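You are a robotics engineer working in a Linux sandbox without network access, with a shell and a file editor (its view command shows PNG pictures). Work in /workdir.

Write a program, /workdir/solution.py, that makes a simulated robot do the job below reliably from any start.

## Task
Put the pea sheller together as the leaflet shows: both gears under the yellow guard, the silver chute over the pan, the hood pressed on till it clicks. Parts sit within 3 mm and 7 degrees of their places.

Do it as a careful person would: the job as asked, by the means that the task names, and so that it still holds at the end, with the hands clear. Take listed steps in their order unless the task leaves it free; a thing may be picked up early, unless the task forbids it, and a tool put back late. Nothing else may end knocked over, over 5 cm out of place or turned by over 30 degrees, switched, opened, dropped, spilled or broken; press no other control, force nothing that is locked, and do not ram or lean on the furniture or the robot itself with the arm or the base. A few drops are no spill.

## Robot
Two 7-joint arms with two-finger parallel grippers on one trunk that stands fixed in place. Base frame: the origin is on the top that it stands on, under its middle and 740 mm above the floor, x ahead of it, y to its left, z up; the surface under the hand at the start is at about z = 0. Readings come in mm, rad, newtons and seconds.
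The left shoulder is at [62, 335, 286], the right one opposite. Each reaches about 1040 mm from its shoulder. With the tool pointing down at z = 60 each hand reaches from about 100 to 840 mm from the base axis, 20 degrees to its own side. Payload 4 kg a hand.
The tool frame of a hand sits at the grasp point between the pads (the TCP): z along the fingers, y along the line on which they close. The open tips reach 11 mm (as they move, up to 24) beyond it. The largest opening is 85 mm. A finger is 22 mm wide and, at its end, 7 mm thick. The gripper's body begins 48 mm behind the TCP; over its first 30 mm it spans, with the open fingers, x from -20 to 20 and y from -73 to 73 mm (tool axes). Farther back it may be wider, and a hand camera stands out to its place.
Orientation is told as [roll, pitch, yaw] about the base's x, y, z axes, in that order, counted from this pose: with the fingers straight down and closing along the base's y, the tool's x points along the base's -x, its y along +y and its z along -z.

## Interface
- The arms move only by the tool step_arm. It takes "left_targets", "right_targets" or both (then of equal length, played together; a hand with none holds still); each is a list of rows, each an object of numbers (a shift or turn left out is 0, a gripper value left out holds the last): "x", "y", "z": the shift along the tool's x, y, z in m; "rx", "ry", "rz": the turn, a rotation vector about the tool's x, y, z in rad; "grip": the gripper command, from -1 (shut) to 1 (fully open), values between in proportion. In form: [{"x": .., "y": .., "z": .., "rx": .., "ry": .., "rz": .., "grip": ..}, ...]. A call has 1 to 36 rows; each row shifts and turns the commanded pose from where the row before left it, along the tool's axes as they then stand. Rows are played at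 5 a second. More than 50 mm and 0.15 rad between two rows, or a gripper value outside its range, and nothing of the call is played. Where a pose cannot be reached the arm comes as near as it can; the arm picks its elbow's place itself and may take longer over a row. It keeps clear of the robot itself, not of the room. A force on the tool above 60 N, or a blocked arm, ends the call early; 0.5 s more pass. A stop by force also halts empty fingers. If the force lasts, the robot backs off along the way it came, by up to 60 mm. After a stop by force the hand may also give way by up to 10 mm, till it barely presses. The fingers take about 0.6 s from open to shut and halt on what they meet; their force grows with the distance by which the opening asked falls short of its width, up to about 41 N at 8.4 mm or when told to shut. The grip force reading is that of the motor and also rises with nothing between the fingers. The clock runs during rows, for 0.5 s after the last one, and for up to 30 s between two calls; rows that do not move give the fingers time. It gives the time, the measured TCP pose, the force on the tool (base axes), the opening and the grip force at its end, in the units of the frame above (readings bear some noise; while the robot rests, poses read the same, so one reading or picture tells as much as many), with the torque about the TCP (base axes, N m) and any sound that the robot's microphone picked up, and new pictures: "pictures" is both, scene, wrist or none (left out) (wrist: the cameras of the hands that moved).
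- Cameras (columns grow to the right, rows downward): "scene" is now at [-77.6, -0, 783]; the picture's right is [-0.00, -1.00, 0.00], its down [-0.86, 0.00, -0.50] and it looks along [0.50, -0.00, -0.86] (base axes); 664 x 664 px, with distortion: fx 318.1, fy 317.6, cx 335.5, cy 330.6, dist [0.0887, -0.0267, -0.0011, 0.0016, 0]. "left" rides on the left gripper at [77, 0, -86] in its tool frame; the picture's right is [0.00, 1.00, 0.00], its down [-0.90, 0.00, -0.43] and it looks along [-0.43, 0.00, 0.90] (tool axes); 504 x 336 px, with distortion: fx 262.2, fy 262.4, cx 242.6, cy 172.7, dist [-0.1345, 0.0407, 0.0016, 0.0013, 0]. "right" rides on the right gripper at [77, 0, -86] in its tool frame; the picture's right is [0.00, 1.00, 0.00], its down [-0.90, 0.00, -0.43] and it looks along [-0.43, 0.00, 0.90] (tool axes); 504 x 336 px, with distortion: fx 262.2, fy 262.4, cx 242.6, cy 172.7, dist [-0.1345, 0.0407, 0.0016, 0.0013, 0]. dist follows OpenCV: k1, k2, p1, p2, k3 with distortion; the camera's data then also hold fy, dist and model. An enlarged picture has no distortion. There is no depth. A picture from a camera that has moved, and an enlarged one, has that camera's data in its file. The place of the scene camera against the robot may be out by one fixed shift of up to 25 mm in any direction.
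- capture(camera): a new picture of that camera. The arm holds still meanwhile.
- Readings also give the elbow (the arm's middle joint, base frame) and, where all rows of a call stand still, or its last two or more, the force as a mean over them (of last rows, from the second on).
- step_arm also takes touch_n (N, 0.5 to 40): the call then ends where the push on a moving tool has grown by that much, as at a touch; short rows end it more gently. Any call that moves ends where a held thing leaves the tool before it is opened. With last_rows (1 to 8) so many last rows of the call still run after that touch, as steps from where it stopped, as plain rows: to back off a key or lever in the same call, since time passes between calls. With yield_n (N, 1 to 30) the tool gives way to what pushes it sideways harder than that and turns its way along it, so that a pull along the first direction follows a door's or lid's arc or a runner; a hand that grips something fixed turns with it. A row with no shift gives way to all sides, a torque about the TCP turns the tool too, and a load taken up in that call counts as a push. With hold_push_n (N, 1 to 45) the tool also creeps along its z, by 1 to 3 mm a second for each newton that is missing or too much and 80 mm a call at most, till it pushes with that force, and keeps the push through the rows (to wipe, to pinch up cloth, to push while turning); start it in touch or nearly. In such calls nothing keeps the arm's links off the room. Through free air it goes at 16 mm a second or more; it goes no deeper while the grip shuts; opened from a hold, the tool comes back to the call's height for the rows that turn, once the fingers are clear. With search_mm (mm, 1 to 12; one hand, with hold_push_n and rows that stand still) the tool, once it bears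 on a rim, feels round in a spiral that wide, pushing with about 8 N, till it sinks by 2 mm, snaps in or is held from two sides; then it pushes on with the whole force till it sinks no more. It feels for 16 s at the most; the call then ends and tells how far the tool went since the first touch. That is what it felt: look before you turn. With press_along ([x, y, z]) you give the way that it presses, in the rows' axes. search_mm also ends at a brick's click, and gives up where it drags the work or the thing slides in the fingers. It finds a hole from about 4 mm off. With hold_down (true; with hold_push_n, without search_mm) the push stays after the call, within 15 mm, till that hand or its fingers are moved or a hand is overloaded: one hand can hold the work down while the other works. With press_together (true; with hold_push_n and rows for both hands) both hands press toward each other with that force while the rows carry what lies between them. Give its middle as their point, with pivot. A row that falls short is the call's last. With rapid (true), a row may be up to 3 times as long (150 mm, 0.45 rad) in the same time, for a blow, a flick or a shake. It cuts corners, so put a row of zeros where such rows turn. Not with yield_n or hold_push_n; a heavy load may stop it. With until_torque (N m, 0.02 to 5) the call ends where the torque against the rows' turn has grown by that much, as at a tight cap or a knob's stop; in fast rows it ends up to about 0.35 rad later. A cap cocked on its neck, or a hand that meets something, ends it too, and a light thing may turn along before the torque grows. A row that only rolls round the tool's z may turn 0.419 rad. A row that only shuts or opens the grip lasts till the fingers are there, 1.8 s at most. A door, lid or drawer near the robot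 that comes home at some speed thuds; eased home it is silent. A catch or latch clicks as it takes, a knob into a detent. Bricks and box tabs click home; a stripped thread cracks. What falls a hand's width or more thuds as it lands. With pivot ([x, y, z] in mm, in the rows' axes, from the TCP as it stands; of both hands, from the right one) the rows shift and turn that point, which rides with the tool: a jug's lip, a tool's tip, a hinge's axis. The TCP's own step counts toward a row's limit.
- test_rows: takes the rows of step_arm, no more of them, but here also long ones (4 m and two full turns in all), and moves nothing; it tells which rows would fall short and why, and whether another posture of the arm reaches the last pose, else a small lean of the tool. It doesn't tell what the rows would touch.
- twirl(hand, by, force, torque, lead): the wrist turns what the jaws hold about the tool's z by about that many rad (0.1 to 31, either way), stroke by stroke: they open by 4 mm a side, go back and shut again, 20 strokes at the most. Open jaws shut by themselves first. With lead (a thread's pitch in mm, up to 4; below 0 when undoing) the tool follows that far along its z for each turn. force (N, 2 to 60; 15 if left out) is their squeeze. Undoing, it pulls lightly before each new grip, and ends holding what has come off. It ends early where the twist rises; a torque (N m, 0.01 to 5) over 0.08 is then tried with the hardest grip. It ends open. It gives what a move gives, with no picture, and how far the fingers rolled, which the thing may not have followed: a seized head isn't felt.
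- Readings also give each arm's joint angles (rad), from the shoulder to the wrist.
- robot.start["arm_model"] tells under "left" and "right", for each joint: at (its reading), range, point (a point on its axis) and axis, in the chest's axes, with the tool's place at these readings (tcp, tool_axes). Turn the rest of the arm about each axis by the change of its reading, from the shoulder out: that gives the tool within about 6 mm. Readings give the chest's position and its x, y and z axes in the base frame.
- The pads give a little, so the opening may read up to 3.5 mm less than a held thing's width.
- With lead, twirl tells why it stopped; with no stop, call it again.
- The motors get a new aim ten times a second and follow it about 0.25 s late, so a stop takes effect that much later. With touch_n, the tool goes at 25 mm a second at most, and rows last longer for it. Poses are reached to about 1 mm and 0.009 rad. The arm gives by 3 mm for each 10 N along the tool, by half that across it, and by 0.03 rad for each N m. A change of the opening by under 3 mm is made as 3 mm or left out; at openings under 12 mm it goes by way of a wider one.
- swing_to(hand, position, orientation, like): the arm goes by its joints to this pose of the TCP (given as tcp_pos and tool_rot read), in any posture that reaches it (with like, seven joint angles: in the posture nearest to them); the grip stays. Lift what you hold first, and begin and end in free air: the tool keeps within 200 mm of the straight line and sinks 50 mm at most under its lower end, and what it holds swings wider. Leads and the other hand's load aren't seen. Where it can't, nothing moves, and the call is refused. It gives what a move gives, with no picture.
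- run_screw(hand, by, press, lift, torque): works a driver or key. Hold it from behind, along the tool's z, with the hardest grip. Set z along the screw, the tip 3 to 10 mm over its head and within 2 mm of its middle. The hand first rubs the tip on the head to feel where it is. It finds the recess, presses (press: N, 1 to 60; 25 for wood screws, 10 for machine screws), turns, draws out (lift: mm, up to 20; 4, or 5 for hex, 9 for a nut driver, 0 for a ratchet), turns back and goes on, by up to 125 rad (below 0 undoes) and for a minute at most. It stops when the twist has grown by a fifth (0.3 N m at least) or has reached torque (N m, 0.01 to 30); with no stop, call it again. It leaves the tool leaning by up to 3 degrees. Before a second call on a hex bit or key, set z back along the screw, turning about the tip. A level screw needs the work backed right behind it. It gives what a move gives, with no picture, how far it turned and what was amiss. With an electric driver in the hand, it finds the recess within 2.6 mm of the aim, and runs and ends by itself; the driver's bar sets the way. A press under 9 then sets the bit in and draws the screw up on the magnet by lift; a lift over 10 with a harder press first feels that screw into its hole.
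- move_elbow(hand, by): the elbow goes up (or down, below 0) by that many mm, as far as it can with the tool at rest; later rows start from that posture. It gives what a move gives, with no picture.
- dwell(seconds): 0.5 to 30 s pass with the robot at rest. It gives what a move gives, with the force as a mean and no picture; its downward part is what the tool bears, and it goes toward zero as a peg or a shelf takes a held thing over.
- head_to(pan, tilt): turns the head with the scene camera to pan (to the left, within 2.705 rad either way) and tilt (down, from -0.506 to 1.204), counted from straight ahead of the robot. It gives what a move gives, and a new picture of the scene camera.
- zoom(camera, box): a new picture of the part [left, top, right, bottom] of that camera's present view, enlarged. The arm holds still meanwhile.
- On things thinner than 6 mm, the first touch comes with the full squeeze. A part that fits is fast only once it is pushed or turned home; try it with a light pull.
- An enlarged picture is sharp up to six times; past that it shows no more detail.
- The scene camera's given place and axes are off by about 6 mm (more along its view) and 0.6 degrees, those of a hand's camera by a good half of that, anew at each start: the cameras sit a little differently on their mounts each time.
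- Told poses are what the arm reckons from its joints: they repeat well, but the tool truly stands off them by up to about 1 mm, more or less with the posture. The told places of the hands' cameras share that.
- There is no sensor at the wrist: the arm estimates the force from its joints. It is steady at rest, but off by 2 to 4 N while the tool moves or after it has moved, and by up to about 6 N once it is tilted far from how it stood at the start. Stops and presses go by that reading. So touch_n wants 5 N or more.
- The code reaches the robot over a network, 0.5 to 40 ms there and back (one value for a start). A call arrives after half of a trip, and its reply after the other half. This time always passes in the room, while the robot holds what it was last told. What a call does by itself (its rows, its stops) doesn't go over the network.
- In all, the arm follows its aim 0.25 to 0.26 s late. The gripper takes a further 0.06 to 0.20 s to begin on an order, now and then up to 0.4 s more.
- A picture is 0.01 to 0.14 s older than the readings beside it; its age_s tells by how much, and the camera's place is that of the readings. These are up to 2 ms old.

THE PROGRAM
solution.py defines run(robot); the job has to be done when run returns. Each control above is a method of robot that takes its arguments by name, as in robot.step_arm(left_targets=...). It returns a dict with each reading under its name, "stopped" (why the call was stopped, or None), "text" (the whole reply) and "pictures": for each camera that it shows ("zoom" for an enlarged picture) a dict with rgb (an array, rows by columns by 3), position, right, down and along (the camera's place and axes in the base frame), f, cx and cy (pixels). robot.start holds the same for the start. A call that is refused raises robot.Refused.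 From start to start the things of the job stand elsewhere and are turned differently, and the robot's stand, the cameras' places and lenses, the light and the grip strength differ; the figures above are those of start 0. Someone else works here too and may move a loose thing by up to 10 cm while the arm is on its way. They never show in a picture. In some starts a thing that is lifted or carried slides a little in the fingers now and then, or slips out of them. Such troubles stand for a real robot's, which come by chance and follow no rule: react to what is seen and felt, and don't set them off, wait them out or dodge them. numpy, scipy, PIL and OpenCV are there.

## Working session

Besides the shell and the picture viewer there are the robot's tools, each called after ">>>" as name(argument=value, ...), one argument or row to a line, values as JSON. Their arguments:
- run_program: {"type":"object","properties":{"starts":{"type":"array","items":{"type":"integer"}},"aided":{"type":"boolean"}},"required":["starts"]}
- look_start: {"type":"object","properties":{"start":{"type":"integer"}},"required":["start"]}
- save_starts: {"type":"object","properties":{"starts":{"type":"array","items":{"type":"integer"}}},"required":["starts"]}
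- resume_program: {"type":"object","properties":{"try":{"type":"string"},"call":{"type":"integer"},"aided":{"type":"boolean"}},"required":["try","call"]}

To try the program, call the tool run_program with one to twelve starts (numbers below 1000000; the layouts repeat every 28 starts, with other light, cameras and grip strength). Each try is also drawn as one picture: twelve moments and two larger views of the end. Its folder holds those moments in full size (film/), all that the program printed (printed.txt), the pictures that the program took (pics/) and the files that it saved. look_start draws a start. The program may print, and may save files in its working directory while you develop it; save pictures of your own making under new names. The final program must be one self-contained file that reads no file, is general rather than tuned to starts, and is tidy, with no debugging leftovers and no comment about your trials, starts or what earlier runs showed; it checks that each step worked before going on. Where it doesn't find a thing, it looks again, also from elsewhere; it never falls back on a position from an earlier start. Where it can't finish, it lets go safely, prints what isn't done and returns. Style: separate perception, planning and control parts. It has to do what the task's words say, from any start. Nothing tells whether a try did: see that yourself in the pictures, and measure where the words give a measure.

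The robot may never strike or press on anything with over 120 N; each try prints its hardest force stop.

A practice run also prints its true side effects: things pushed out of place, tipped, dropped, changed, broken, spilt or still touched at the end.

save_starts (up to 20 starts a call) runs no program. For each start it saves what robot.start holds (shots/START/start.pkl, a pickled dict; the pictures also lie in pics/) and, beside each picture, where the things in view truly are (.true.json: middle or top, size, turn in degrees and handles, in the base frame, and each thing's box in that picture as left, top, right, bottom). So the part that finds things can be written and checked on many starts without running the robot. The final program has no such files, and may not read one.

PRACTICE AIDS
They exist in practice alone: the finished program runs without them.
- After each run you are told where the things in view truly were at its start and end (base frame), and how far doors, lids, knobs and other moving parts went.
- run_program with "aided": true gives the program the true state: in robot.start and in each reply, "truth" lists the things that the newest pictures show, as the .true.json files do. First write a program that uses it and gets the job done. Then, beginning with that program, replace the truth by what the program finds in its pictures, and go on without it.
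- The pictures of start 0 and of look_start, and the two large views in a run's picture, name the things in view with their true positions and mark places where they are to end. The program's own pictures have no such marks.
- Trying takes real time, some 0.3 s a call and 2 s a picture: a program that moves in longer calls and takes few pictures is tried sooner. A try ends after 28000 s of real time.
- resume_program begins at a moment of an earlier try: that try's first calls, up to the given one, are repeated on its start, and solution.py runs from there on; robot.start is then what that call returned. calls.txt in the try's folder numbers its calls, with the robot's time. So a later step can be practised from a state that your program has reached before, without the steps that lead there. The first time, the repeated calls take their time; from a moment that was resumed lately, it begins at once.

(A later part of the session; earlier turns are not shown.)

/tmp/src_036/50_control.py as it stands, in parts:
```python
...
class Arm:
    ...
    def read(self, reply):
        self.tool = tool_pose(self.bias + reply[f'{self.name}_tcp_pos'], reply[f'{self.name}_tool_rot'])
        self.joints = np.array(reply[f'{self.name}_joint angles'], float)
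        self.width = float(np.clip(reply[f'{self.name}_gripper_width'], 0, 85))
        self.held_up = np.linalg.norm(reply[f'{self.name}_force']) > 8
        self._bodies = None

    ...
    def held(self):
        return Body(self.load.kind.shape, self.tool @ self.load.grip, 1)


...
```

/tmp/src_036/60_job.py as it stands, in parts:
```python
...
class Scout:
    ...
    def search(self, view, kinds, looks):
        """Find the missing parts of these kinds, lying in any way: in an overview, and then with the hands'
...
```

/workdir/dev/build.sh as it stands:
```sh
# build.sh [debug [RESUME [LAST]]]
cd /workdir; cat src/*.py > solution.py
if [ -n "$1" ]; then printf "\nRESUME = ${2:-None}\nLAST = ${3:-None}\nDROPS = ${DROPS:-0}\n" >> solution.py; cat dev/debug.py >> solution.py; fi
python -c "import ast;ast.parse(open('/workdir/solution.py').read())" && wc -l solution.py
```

View /tmp/a.png

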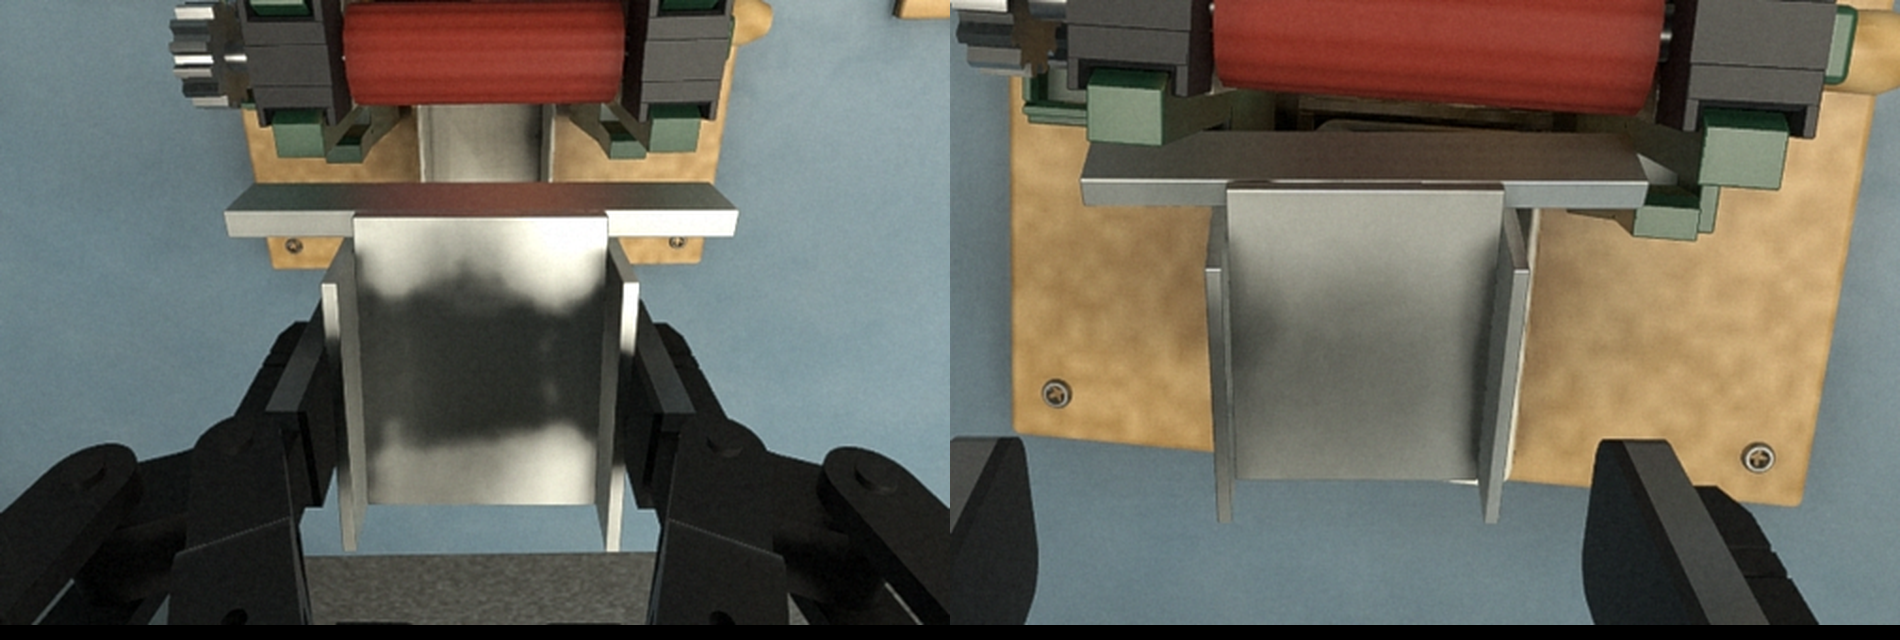

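```bash
cd /workdir; sh dev/build.sh debug; grep -h "probe" runs/0[23]*/log.txt | wc -l; grep -c "" /dev/null; for f in $(grep -l "probe at" runs/0[23]*/log.txt); do echo == $f; grep -B4 -A5 "probe at" $f | cut -c1-210; done | head -150
```

```text
3122 solution.py
66
0
== runs/020_start109/log.txt
 250.1 #165    EXTRA {'stopped in row 14 (right hand)': "the force on the tool changed by as much as was asked; the commanded pose now lies on the row's line, as far along as the tool got"}
 250.1 #165    feel False off [ 0.14 -0.18 12.04] F [3.9 1.  2.8]
 257.5 #166    STOP stopped in row 5 (right hand): it sank and bears again, or is held from two sides; the commanded pose is now the measured one [('right_force', [1.0, 1.0, 2.1])]
 257.5 #166    EXTRA {'the right tool went since the first touch': [0.0, -0.9, -0.1], 'stopped in row 5 (right hand)': 'it sank and bears again, or is held from two sides; the commanded pose is now the measured
 257.5 #166    probe at [435.44 -31.58 148.9 ]
 264.6 #167    STOP stopped in row 5 (right hand): it sank and bears again, or is held from two sides; the commanded pose is now the measured one [('right_force', [2.0, 1.6, 2.4])]
 264.6 #167    EXTRA {'the right tool went since the first touch': [0.2, 0.0, -10.5], 'stopped in row 5 (right hand)': 'it sank and bears again, or is held from two sides; the commanded pose is now the measured
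 264.6 #167    probe at [436.04 -31.58 138.4 ]
 264.6 #167 release 
 267.4 #169    travel right True to [436.04 -31.58 220.4 ] off [-0.1 -0.6 -0.4] 0.0 w 27.1
 267.4 #170    locate_seated nylon bearing 0.92 shown 0.66 at [436.12 -30.61 114.32] err [ 0.12 -0.61  1.32] yaw 0.3 tilt 0.4/0 off [0.23 0.08 0.87]
 267.4 #170 fit ==== 6 plain roller
 271.2 #173    travel right True to [ 540.03 -108.31  118.9 ] off [ 0.2  -0.08 -0.3 ] 0.2 w 40.4
--
 557.4 #352    EXTRA {'stopped in row 4 (right hand)': "the force on the tool changed by as much as was asked; the commanded pose now lies on the row's line, as far along as the tool got"}
 557.4 #352    feel False off [-0.11 -0.22  6.5 ] F [-1.6 -1.4  1.6]
 560.0 #353    STOP stopped in row 5 (right hand): it sank and bears again, or is held from two sides; the commanded pose is now the measured one [('right_force', [0.3, 0.3, 2.6])]
 560.0 #353    EXTRA {'the right tool went since the first touch': [-2.1, -0.6, -6.0], 'stopped in row 5 (right hand)': 'it sank and bears again, or is held from two sides; the commanded pose is now the measure
 560.0 #353    probe at [389.02 -30.05 182.5 ]
 560.0 #353 release 
 562.5 #355    travel right True to [389.02 -30.05 242.5 ] off [ 0.5  0.5 -0.3] 0.0 w 18.0
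 562.5 #356    locate_seated hood 0.79 shown 0.84 at [389.67 -30.85 154.47] err [-0.33 -0.85 -0.53] yaw -0.6 tilt 1.1/0 off [-0.23 -0.32 -0.48]
 562.5 #356 press_home 
 565.3 #359    travel right True to [389.9  -30.51 219.45] off [ 0.62 -0.24 -0.95] 0.3 w 0.0
== runs/020_start117/log.txt
 797.3 #543    EXTRA {'stopped in row 4 (right hand)': "the force on the tool changed by as much as was asked; the commanded pose now lies on the row's line, as far along as the tool got"}
 797.3 #543    feel False off [-0.74  0.01  3.83] F [-1.2 -1.2 -0.1]
 801.4 #544    STOP stopped in row 5 (right hand): it sank and bears again, or is held from two sides; the commanded pose is now the measured one [('right_force', [0.4, -0.8, 0.4])]
 801.4 #544    EXTRA {'the right tool went since the first touch': [-1.3, -0.9, -5.1], 'stopped in row 5 (right hand)': 'it sank and bears again, or is held from two sides; the commanded pose is now the measure
 801.4 #544    probe at [492.1  -30.06 185.3 ]
 801.4 #544 release 
 804.2 #546    travel right True to [492.1  -30.06 245.3 ] off [-0.5  0.  -0.1] 0.0 w 18.4
 804.2 #547    locate_seated hood 0.78 shown 0.84 at [489.84 -29.47 154.87] err [-0.16  0.53 -0.13] yaw 0.0 tilt 0.8/0 off [-0.01 -0.21 -0.43]
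 804.2 #547 press_home 
 807.3 #550    travel right True to [489.84 -29.3  219.8 ] off [ 0.16 -0.26 -0.5 ] 0.3 w 0.0
== runs/020_start118/log.txt
 450.2 #285    EXTRA {'stopped in row 18 (left hand)': "the force on the tool changed by as much as was asked; the commanded pose now lies on the row's line, as far along as the tool got"}
 450.2 #285    feel False off [ 0.94 -0.04 16.2 ] F [ 0.7 -1.4 -0.4]
 454.9 #286    STOP stopped in row 5 (left hand): it sank and bears again, or is held from two sides; the commanded pose is now the measured one [('left_force', [1.4, -0.5, 2.5])]
 454.9 #286    EXTRA {'the left tool went since the first touch': [-1.9, -0.7, -16.2], 'stopped in row 5 (left hand)': 'it sank and bears again, or is held from two sides; the commanded pose is now the measured
 454.9 #286    probe at [489.36 -84.22 120.1 ]
 454.9 #286 release 
 457.9 #288    travel left True to [489.36 -84.22 216.1 ] off [0.2 0.1 0.1] 0.0 w 64.0
 457.9 #289    locate_seated feed chute 0.84 shown 0.93 at [489.33 -84.56 108.54] err [0.33 0.44 1.54] yaw -0.2 tilt 3.1/4 off [-0.79 -1.06 -0.62]
 457.9 #289 fit ==== 11 gear guard
 461.1 #291    travel left True to [196.32 -96.29 163.84] off [ 0.33 -0.03  0.26] 0.4 w 64.0
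== runs/020_start120/log.txt
 490.8 #311    EXTRA {'stopped in row 17 (left hand)': "the force on the tool changed by as much as was asked; the commanded pose now lies on the row's line, as far along as the tool got"}
 490.8 #311    feel False off [ 0.6  -0.35 17.14] F [-1.6 -0.1 -0.6]
 495.5 #312    STOP stopped in row 5 (left hand): it sank and bears again, or is held from two sides; the commanded pose is now the measured one [('left_force', [-0.8, -2.0, -0.5])]
 495.5 #312    EXTRA {'the left tool went since the first touch': [-1.4, 0.7, -16.2], 'stopped in row 5 (left hand)': 'it sank and bears again, or is held from two sides; the commanded pose is now the measured 
 495.5 #312    probe at [489.47  25.48 113.2 ]
 495.5 #312 release 
 498.4 #314    travel left True to [489.47  25.48 209.2 ] off [0.2 0.1 0.5] 0.0 w 64.9
 498.4 #315    locate_seated hull chute 0.94 shown 0.87 at [489.27  25.04 102.66] err [0.27 0.04 0.66] yaw 0.0 tilt 3.3/4 off [-0.62  0.78 -1.5 ]
 498.4 #315 fit ==== 10 feed chute
 506.0 #318    travel left True to [ 100.12 -180.61  126.23] off [ 0.25  0.19 -0.23] 0.3 w 78.8
== runs/020_start121/log.txt
 320.7 #214    EXTRA {'stopped in row 15 (left hand)': "the force on the tool changed by as much as was asked; the commanded pose now lies on the row's line, as far along as the tool got"}
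 320.7 #214    feel False off [-0.45  0.18 11.32] F [-2.3 -0.6  0.3]
 332.3 #215    STOP stopped in row 5 (left hand): it sank and bears again, or is held from two sides; the commanded pose is now the measured one [('left_force', [-2.7, -0.6, 0.9])]
 332.3 #215    EXTRA {'the left tool went since the first touch': [0.3, 0.6, -10.7], 'stopped in row 5 (left hand)': 'it sank and bears again, or is held from two sides; the commanded pose is now the measured o
 332.3 #215    probe at [535.21 -30.79 140.4 ]
 332.3 #215 release 
 335.5 #217    travel left True to [535.21 -30.79 222.4 ] off [ 0.3 -0.2  0. ] 0.0 w 27.2
 335.5 #218    locate_seated nylon bearing 0.89 shown 0.64 at [535.58 -30.91 114.88] err [-0.42 -0.91  1.88] yaw 0.1 tilt 0.3/0 off [-0.08 -0.28  1.18]
 335.5 #218 fit ==== 6 plain roller
 340.1 #221    travel left True to [641.44   8.13 123.9 ] off [ 0.87 -0.02 -0.8 ] 0.3 w 34.4
== runs/021_start122/log.txt
 655.3 #405    EXTRA {'stopped in row 17 (right hand)': "the force on the tool changed by as much as was asked; the commanded pose now lies on the row's line, as far along as the tool got"}
 655.3 #405    feel False off [ 1.07 -0.39 17.11] F [ 0.5 -0.6  1.5]
 659.9 #406    STOP stopped in row 5 (right hand): it sank and bears again, or is held from two sides; the commanded pose is now the measured one [('right_force', [-1.0, -0.4, -0.8])]
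 659.9 #406    EXTRA {'the right tool went since the first touch': [-0.8, -1.4, -16.6], 'stopped in row 5 (right hand)': 'it sank and bears again, or is held from two sides; the commanded pose is now the measur
 659.9 #406    probe at [490.17 -83.94 121.5 ]
 659.9 #406 release 
 662.7 #408    travel right True to [490.17 -83.94 217.5 ] off [0.6 0.4 0. ] 0.1 w 64.7
 662.7 #409    locate_seated feed chute 0.82 shown 0.92 at [491.17 -84.38 108.41] err [1.17 0.62 1.41] yaw 0.1 tilt 2.0/4 off [ 0.52 -0.78 -0.44]
 662.7 #409 fit ==== 11 gear guard
 662.7 #410    test: left hand would fall short: row 8, 9 (row 8: the arm would meet the other arm; short by 15.0 mm and 0.087 rad; another posture of the arm reaches the 
== runs/021_start124/log.txt
 804.4 #526    EXTRA {'stopped in row 17 (right hand)': "the force on the tool changed by as much as was asked; the commanded pose now lies on the row's line, as far along as the tool got"}
 804.4 #526    feel False off [ 0.67  0.16 16.99] F [ 1.2 -0.1 -0.4]
 812.4 #527    STOP stopped in row 5 (right hand): it sank and bears again, or is held from two sides; the commanded pose is now the measured one [('right_force', [0.4, 1.6, -0.2])]
 812.4 #527    EXTRA {'the right tool went since the first touch': [2.2, -3.5, -7.1], 'stopped in row 5 (right hand)': 'it sank and bears again, or is held from two sides; the commanded pose is now the measured
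 812.4 #527    probe at [493.45 -86.75 129.4 ]
 827.5 #528    STOP stopped in row 5 (right hand): it sank and bears again, or is held from two sides; the commanded pose is now the measured one [('right_force', [1.6, -0.1, -0.3])]
 827.5 #528    EXTRA {'the right tool went since the first touch': [0.0, 0.8, -1.2], 'stopped in row 5 (right hand)': 'it sank and bears again, or is held from two sides; the commanded pose is now the measured 
 827.5 #528    probe at [493.65 -85.65 128.  ]
 829.5 #529    travel right True to [493.65 -85.65 195.61] off [-0.4  -0.5  -0.01] 0.2 w 56.1
 829.5 #530    locate_held feed chute 0.83 shown 0.83 at [494.71 -86.49 185.86] err [0.71 0.51 0.86] yaw -0.4 tilt 9.1/10 slid [ 0.39  0.26 -2.03] [-0.56  2.67  0.61]
 829.5 #530    refine frame 0.48 [0.17 0.53 0.05] [ 0.03 -0.    0.06]
 832.0 #532    travel right True to [490.14 -81.87 193.54] off [ 0.09 -1.17 -0.04] 0.3 w 56.1
 832.0 #533    locate_held feed chute 0.83 shown 0.85 at [491.28 -84.73 183.95] err [0.28 0.27 0.95] yaw -0.1 tilt 0.6/1 slid [-0.01  0.32 -0.13] [-0.18  0.03 -0.08]
--
 947.4 #607    refine frame 0.68 [ 0.26  0.12 -0.04] [ 0.   -0.03  0.05]
 950.2 #608    travel left True to [496.18 -29.87 196.02] off [ 0.45  0.13 -0.12] 0.3 w 9.9
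 951.6 #609    feel True off [ 0.95 -0.27  5.68] F [-1.4  2.1  9.1]
 968.3 #610    EXTRA {'the left tool went since the first touch': [-4.0, 1.0, -4.6]}
 968.3 #610    probe at [492.93 -29.04 184.6 ]
 968.3 #610 release 
 971.1 #612    travel left True to [492.93 -29.04 244.6 ] off [-0.4  1.3 -5.5] 0.9 w 18.0
 971.1 #613    locate_seated hood 0.79 shown 0.86 at [490.46 -29.52 153.75] err [ 0.46  0.48 -1.25] yaw -0.5 tilt 1.0/0 off [-0.56  0.13 -1.35]
 971.1 #613 press_home 
 973.9 #616    travel left True to [490.9  -29.68 219.6 ] off [-0.47  0.03  0.2 ] 0.3 w 0.0
== runs/021_start125/log.txt
 239.9 #152    EXTRA {'stopped in row 15 (left hand)': "the force on the tool changed by as much as was asked; the commanded pose now lies on the row's line, as far along as the tool got"}
 239.9 #152    feel False off [-0.39  0.21 11.16] F [-0.4  0.4  2.6]
 249.9 #153    STOP stopped in row 5 (left hand): it sank and bears again, or is held from two sides; the commanded pose is now the measured one [('left_force', [-1.6, 0.6, 1.8])]
 249.9 #153    EXTRA {'the left tool went since the first touch': [0.3, 0.6, -10.6], 'stopped in row 5 (left hand)': 'it sank and bears again, or is held from two sides; the commanded pose is now the measured o
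 249.9 #153    probe at [485.28 -30.16 139.1 ]
 249.9 #153 release 
 253.0 #155    travel left True to [485.28 -30.16 221.1 ] off [0.4 0.5 0.1] 0.0 w 26.4
 253.0 #156    locate_seated nylon bearing 0.91 shown 0.69 at [485.45 -29.92 114.88] err [-0.55 -0.92  1.88] yaw 0.6 tilt 0.2/0 off [-0.23 -0.01  1.01]
 253.0 #156 fit ==== 6 plain roller
 258.0 #159    travel left True to [698.85  79.29 118.9 ] off [ 0.33  0.25 -0.1 ] 0.1 w 48.3
== runs/021_start126/log.txt
 491.4 #315    EXTRA {'stopped in row 18 (left hand)': "the force on the tool changed by as much as was asked; the commanded pose now lies on the row's line, as far along as the tool got"}
 491.4 #315    feel False off [ 1.06 -1.01 14.53] F [ 0.4 -0.3 -1. ]
 496.2 #316    STOP stopped in row 5 (left hand): it sank and bears again, or is held from two sides; the commanded pose is now the measured one [('left_force', [1.1, -2.1, -0.4])]
 496.2 #316    EXTRA {'the left tool went since the first touch': [-2.3, 0.0, -14.8], 'stopped in row 5 (left hand)': 'it sank and bears again, or is held from two sides; the commanded pose is now the measured 
 496.2 #316    probe at [489.62  23.72 110.7 ]
 496.2 #316 release 
 499.2 #318    travel left True to [489.62  23.72 206.7 ] off [-0.4  0.3  0. ] 0.1 w 64.7
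 499.2 #319    locate_seated hull chute 0.87 shown 0.93 at [489.15  24.82 103.13] err [ 0.15 -0.18  1.13] yaw -0.0 tilt 2.0/4 off [-0.72 -0.05 -1.37]
 499.2 #319 fit ==== 10 feed chute
 507.3 #322    travel left True to [408.98  89.71 521.9 ] off [-0.66  0.41 -0.3 ] 0.1 w 64.7
== runs/021_start127/log.txt
 422.5 #276    EXTRA {'stopped in row 17 (right hand)': "the force on the tool changed by as much as was asked; the commanded pose now lies on the row's line, as far along as the tool got"}
 422.5 #276    feel False off [ 0.95 -0.59 17.24] F [-2.2  1.   0.5]
 427.1 #277    STOP stopped in row 5 (right hand): it sank and bears again, or is held from two sides; the commanded pose is now the measured one [('right_force', [-0.6, 0.9, 3.1])]
 427.1 #277    EXTRA {'the right tool went since the first touch': [-1.6, -1.1, -16.4], 'stopped in row 5 (right hand)': 'it sank and bears again, or is held from two sides; the commanded pose is now the measur
 427.1 #277    probe at [490.36 -85.18 120.1 ]
 427.1 #277 release 
 429.9 #279    travel right True to [490.36 -85.18 216.1 ] off [ 0.3 -0.2 -0.3] 0.0 w 65.0
 429.9 #280    locate_seated feed chute 0.85 shown 0.93 at [490.61 -84.8  108.86] err [0.61 0.2  1.86] yaw 0.2 tilt 3.3/4 off [-0.07 -1.16 -0.17]
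 429.9 #280 fit ==== 11 gear guard
 434.3 #282    travel right True to [ 392.11 -247.42  163.84] off [ 0.45  0.44 -0.44] 0.2 w 65.0
== runs/021_start129/log.txt
  92.5 #58     STOP stopped in row 4 (left hand): the force on the tool changed by as much as was asked; the commanded pose now lies on the row's line, as far along as the tool got [('left_force', [0.0, 1.3, -2
  92.5 #58     EXTRA {'stopped in row 4 (left hand)': "the force on the tool changed by as much as was asked; the commanded pose now lies on the row's line, as far along as the tool got"}
  92.5 #58     feel False off [0.25 0.36 8.7 ] F [ 0.   1.3 -2.4]
 110.0 #59     EXTRA {'the left tool went since the first touch': [-0.8, 0.9, -0.9]}
 110.0 #59     probe at [ 480.34 -139.63   61.1 ]
 110.0 #59  release 
 113.2 #61     travel left False to [ 480.34 -139.63  121.1 ] off [ 0.9  2.3 -7.6] 0.6 w 9.9
 113.2 #62     locate_seated pea pan 0.91 shown 0.85 at [490.18 -97.43  34.6 ] err [ 0.18 -0.43 -0.4 ] yaw -0.4 tilt 0.2/0 off [ 0.89  0.77 -0.33]
 113.2 #62  fit ==== 1 bronze bearing
 119.0 #65     travel left True to [462.3  121.52 117.2 ] off [-0.06  0.35 -0.4 ] 0.3 w 40.8
== runs/022_start201/log.txt
```

>>> run_program(
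  starts=[291],
  aided=true,
)

```text
start 291: the program ran to its end; ended at 475 s after 303 calls; force stops 0; side effects: none; picture: runs/041_start291/film.png
truly, at the start (base frame, mm): pea pan middle [678.0, 106.0, 17.0], turned -105.0 degrees; bronze bearing middle [513.0, -319.0, 7.0], turned 21.0 degrees; bronze bearing middle [328.0, 59.0, 7.0], turned -35.0 degrees; nylon bearing middle [195.0, -130.0, 13.0], turned 71.0 degrees; nylon bearing middle [137.0, -74.0, 13.0], turned -171.0 degrees; pressure block middle [492.0, -263.0, 10.0], turned 162.0 degrees; pressure block middle [270.0, -173.0, 10.0], turned 12.0 degrees; crank roller middle [744.0, -121.0, 11.0], turned -16.0 degrees; plain roller middle [450.0, 92.0, 13.0], turned -150.0 degrees; feed chute middle [257.0, -23.0, 23.0], turned 84.0 degrees; hull chute middle [121.0, 87.0, 18.0], turned 34.0 degrees; gear guard middle [264.0, 114.0, 38.0], turned 24.0 degrees; roller hood middle [888.0, 50.0, 16.0], turned 142.0 degrees
truly, at the end (base frame, mm): pea pan middle [490.0, -99.0, 35.0], turned -180.0 degrees; bronze bearing middle [444.0, -30.0, 93.0], turned 0.0 degrees; bronze bearing middle [536.0, -30.0, 93.0], turned 0.0 degrees; pressure block middle [444.0, -30.0, 137.0], turned 179.0 degrees; pressure block middle [536.0, -30.0, 137.0], turned 1.0 degrees; crank roller middle [507.0, -30.0, 74.0], turned 0.0 degrees; plain roller middle [482.0, -31.0, 126.0], turned 0.0 degrees; feed chute middle [490.0, -85.0, 107.0], turned 0.0 degrees; hull chute middle [490.0, 25.0, 102.0], turned 0.0 degrees; gear guard middle [419.0, -30.0, 110.0], turned 0.0 degrees; roller hood middle [490.0, -30.0, 154.0], turned -180.0 degrees
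```

```bash
cd /workdir; sed -n '/==== 10/,/==== 11/p' runs/041_start291/log.txt | cut -c1-230; cat > dev/t44.py <<'E'
"""Statistics of insertions: for each kind, how often the first feel stopped short, with the in-hand error."""
import glob,re,collections,sys
import numpy as np
num=lambda s:np.array([float(x) for x in re.findall(r'-?\d+\.?\d*(?:e-?\d+)?',s)])
rows=collections.defaultdict(list)
for f in sorted(glob.glob('runs/*/log.txt')):
    if int(f[5:8])<int(sys.argv[1]): continue
    L=open(f).read().splitlines(); held=None
    for i,l in enumerate(L):
        m=re.search(r'locate_held (.*?) (\d\.\d\d) shown',l)
        if m: held=(m[1],l,i)
        if held and 'refine frame' in l and i==held[2]+1:
            seq=[]
            for k in L[i+1:i+22]:
                if 'locate_held' in k or 'release' in k or 'Setback' in k: break
                if ' feel ' in k: seq.append(('feel',num(k.split('off')[1].split('F')[0])))
                if 'probe at' in k: seq.append(('probe',num(k.split('probe at')[1])))
            if seq: rows[held[0]].append((f,held[1],l,seq,'release' in k))
for kind,r in rows.items():
    first=np.array([x[3][0][1] for x in r])
    print(kind,len(r),'second feel',sum(sum(s[0]=='feel' for s in x[3])>1 for x in r),'probe',sum(any(s[0]=='probe' for s in x[3]) for x in r),'2 probes',sum(sum(s[0]=='probe' for s in x[3])>1 for x in r),'lifted',sum(not x[4] for x in r),'mean off',first.mean(0).round(2),first.std(0).round(2))
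if len(sys.argv)>2:
  for x in rows[sys.argv[2]]:
    if len(x[3])>1: print(x[0][5:-8],x[1][14:190],[(a,b.tolist()) for a,b in x[3]],x[4])
E
python dev/t44.py 22 "feed chute"
```

```text
 364.3 #237 fit ==== 10 feed chute
 369.2 #240    travel right True to [257.54 -24.37 126.23] off [-0.6  -0.29 -0.53] 0.2 w 78.8
 369.2 #241    locate_afresh feed chute 0.84 shown 1.00 at [257.52 -24.24  22.8 ] err [ 0.52 -1.24 -0.2 ] yaw 0.5 tilt 0.0/0 moved 0.2 turned 0
 369.2 #242 pick right feed chute final=True pinch 0 lean 0 skew 0.0 open 78
 370.8 #243    travel right True to [257.37 -24.23 111.23] off [-0.03  0.06 -0.03] 0.1 w 78.8
 374.3 #244    feel True off [-0.23 -0.04 -0.83] F [1.3 0.2 1.3]
 376.8 #246    travel right True to [256.85 -24.36  61.5 ] off [-0.2  0.   0.5] 0.1 w 56.0
 376.8 #246    pick width 56.0/56 q [ 0.56  0.63 -0.62  2.09  0.64  0.61  1.42]
 381.4 #248    travel right True to [490.53 -84.13 197.57] off [-0.39 -0.84 -0.97] 0.2 w 56.0
 381.4 #249    locate_held feed chute 0.84 shown 0.85 at [490.33 -86.35 184.24] err [ 1.33 -1.35  1.24] yaw -0.0 tilt 0.9/0 slid [-1.66  0.19 -1.08] [-0.02 -1.02  0.15]
 381.4 #249    refine frame 0.45 [ 0.36 -0.68  0.02] [ 0.06  0.02 -0.03]
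 384.8 #250    travel right True to [490.36 -83.09 186.52] off [-0.07 -0.6  -0.72] 0.5 w 56.0
 389.1 #251    feel True off [ 0.23 -0.3   1.28] F [-1.4 -0.5  5.7]
 389.1 #251 release 
 392.4 #253    travel right True to [490.59 -83.39 217.8 ] off [-0.1 -1.3 -1.5] 0.1 w 64.8
 392.4 #254    locate_seated feed chute 0.80 shown 0.88 at [490.45 -85.09 108.22] err [ 0.45 -0.09  1.22] yaw -0.0 tilt 3.2/4 off [-0.09 -0.79 -0.92]
 392.4 #254 fit ==== 11 gear guard
pea pan 103 second feel 1 probe 3 2 probes 0 lifted 0 mean off [0.35 0.14 1.45] [0.35 0.41 1.15]
bronze bearing 200 second feel 0 probe 1 2 probes 1 lifted 1 mean off [0.2  0.   1.36] [0.27 0.35 0.52]
crank roller 98 second feel 0 probe 0 2 probes 0 lifted 0 mean off [0.26 0.11 1.3 ] [0.59 0.38 0.43]
nylon bearing 187 second feel 1 probe 3 2 probes 1 lifted 0 mean off [0.14 0.11 1.09] [0.25 0.31 1.44]
plain roller 91 second feel 0 probe 0 2 probes 0 lifted 0 mean off [0.28 0.02 1.14] [0.37 0.43 0.43]
pressure block 177 second feel 1 probe 0 2 probes 0 lifted 1 mean off [ 0.1   0.08 -0.23] [0.28 0.41 1.22]
hull chute 82 second feel 12 probe 15 2 probes 1 lifted 0 mean off [ 0.36 -0.32  5.61] [0.42 0.42 8.69]
feed chute 80 second feel 8 probe 10 2 probes 0 lifted 1 mean off [ 0.37 -0.32  4.54] [0.47 0.38 8.31]
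gear guard 79 second feel 1 probe 2 2 probes 0 lifted 0 mean off [ 0.16 -0.08  1.35] [0.46 0.38 1.39]
hood 79 second feel 4 probe 14 2 probes 0 lifted 0 mean off [ 0.08 -0.09  1.15] [0.77 0.43 1.97]
023_start135  locate_held feed chute 0.83 shown 0.93 at [489.71 -84.93 184.19] err [ 0.71 -0.93  0.19] yaw -0.9 tilt 0.8/0 slid [-0.93  0.37 -0.63] [-0.27 -0.59  0.16] [('feel', [0.55, -0.78, 15.01]), ('probe', [488.52, -84.35, 119.9])] True
024_start216  locate_held feed chute 0.83 shown 0.83 at [214.63 -90.51 185.77]  slid [-1.02  0.22 -2.1 ] [-0.04 -1.11 -0.36] [('feel', [-0.55, 0.58, 16.81]), ('probe', [214.88, -90.84, 119.6])] True
024_start217  locate_held feed chute 0.86 shown 0.86 at [491.77 -81.93 184.73]  slid [ 1.29 -0.13 -0.06] [ 0.04 -0.87  0.09] [('feel', [0.81, 0.01, 16.12]), ('probe', [490.87, -86.63, 121.0])] True
024_start220  locate_held feed chute 0.74 shown 0.78 at [490.95 -84.01 185.01]  slid [-0.37 -0.26 -0.65] [-0.34 -0.32 -0.19] [('feel', [1.16, -0.69, 16.21]), ('probe', [489.09, -86.44, 120.9])] True
028_start222  locate_held feed chute 0.85 shown 0.85 at [490.18 -81.86 185.16]  slid [ 0.26 -0.38 -1.79] [-0.16 -1.11 -0.03] [('feel', [1.12, 0.03, 19.53]), ('feel', [0.12, -0.17, 19.03]), ('probe', [491.08, -85.92, 120.5])] True
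029_start229  locate_held feed chute 0.70 shown 0.80 at [488.79 -83.71 184.53]  slid [ 0.43  0.89 -0.77] [0.05 0.28 0.05] [('feel', [0.08, -0.27, 16.37]), ('feel', [0.18, -0.67, 1.27])] True
029_start232  locate_held feed chute 0.85 shown 0.86 at [489.78 -82.76 183.7 ]  slid [-0.46 -0.06 -0.64] [-0.05 -2.37 -0.19] [('feel', [0.23, -0.3, 16.01]), ('feel', [-0.07, -0.3, 1.11])] True
030_start242  locate_held feed chute 0.75 shown 0.76 at [490.82 -83.47 185.69]  slid [-0.47 -0.24 -1.22] [-0.3   0.13 -0.23] [('feel', [0.9, -1.04, 16.06]), ('feel', [1.1, -0.74, 14.56]), ('probe', [489.38, -85.51, 119.5])] True
030_start247  locate_held feed chute 0.83 shown 0.87 at [488.21 -81.13 185.79]  slid [ 0.8  -0.74 -1.33] [ 0.05 -1.41 -0.1 ] [('feel', [0.36, 0.3, 61.39]), ('feel', [0.46, -0.1, 60.89]), ('probe', [489.67, -86.48, 120.1])] True
031_start252  locate_held feed chute 0.84 shown 0.89 at [490.12 -82.43 185.11]  slid [ 0.35  0.14 -1.14] [-0.07 -0.87  0.07] [('feel', [1.64, -0.49, 17.21]), ('feel', [0.64, -0.89, 16.21]), ('probe', [488.79, -85.95, 120.5])] True
031_start254  locate_held feed chute 0.74 shown 0.75 at [439.71 -83.04 185.23]  slid [ 0.36  0.54 -1.27] [-0.11  0.09  0.06] [('feel', [0.42, -0.27, 17.95]), ('feel', [0.82, -0.27, 17.95]), ('probe', [439.2, -84.41, 120.9])] True
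036_start261  locate_held feed chute 0.82 shown 0.90 at [492.34 -83.95 185.31]  slid [-0.71  0.77 -1.55] [ 0.08 -1.5   0.01] [('feel', [0.77, -0.57, 16.86]), ('feel', [0.87, -0.67, 16.96]), ('probe', [489.62, -85.2, 120.3])] True
```

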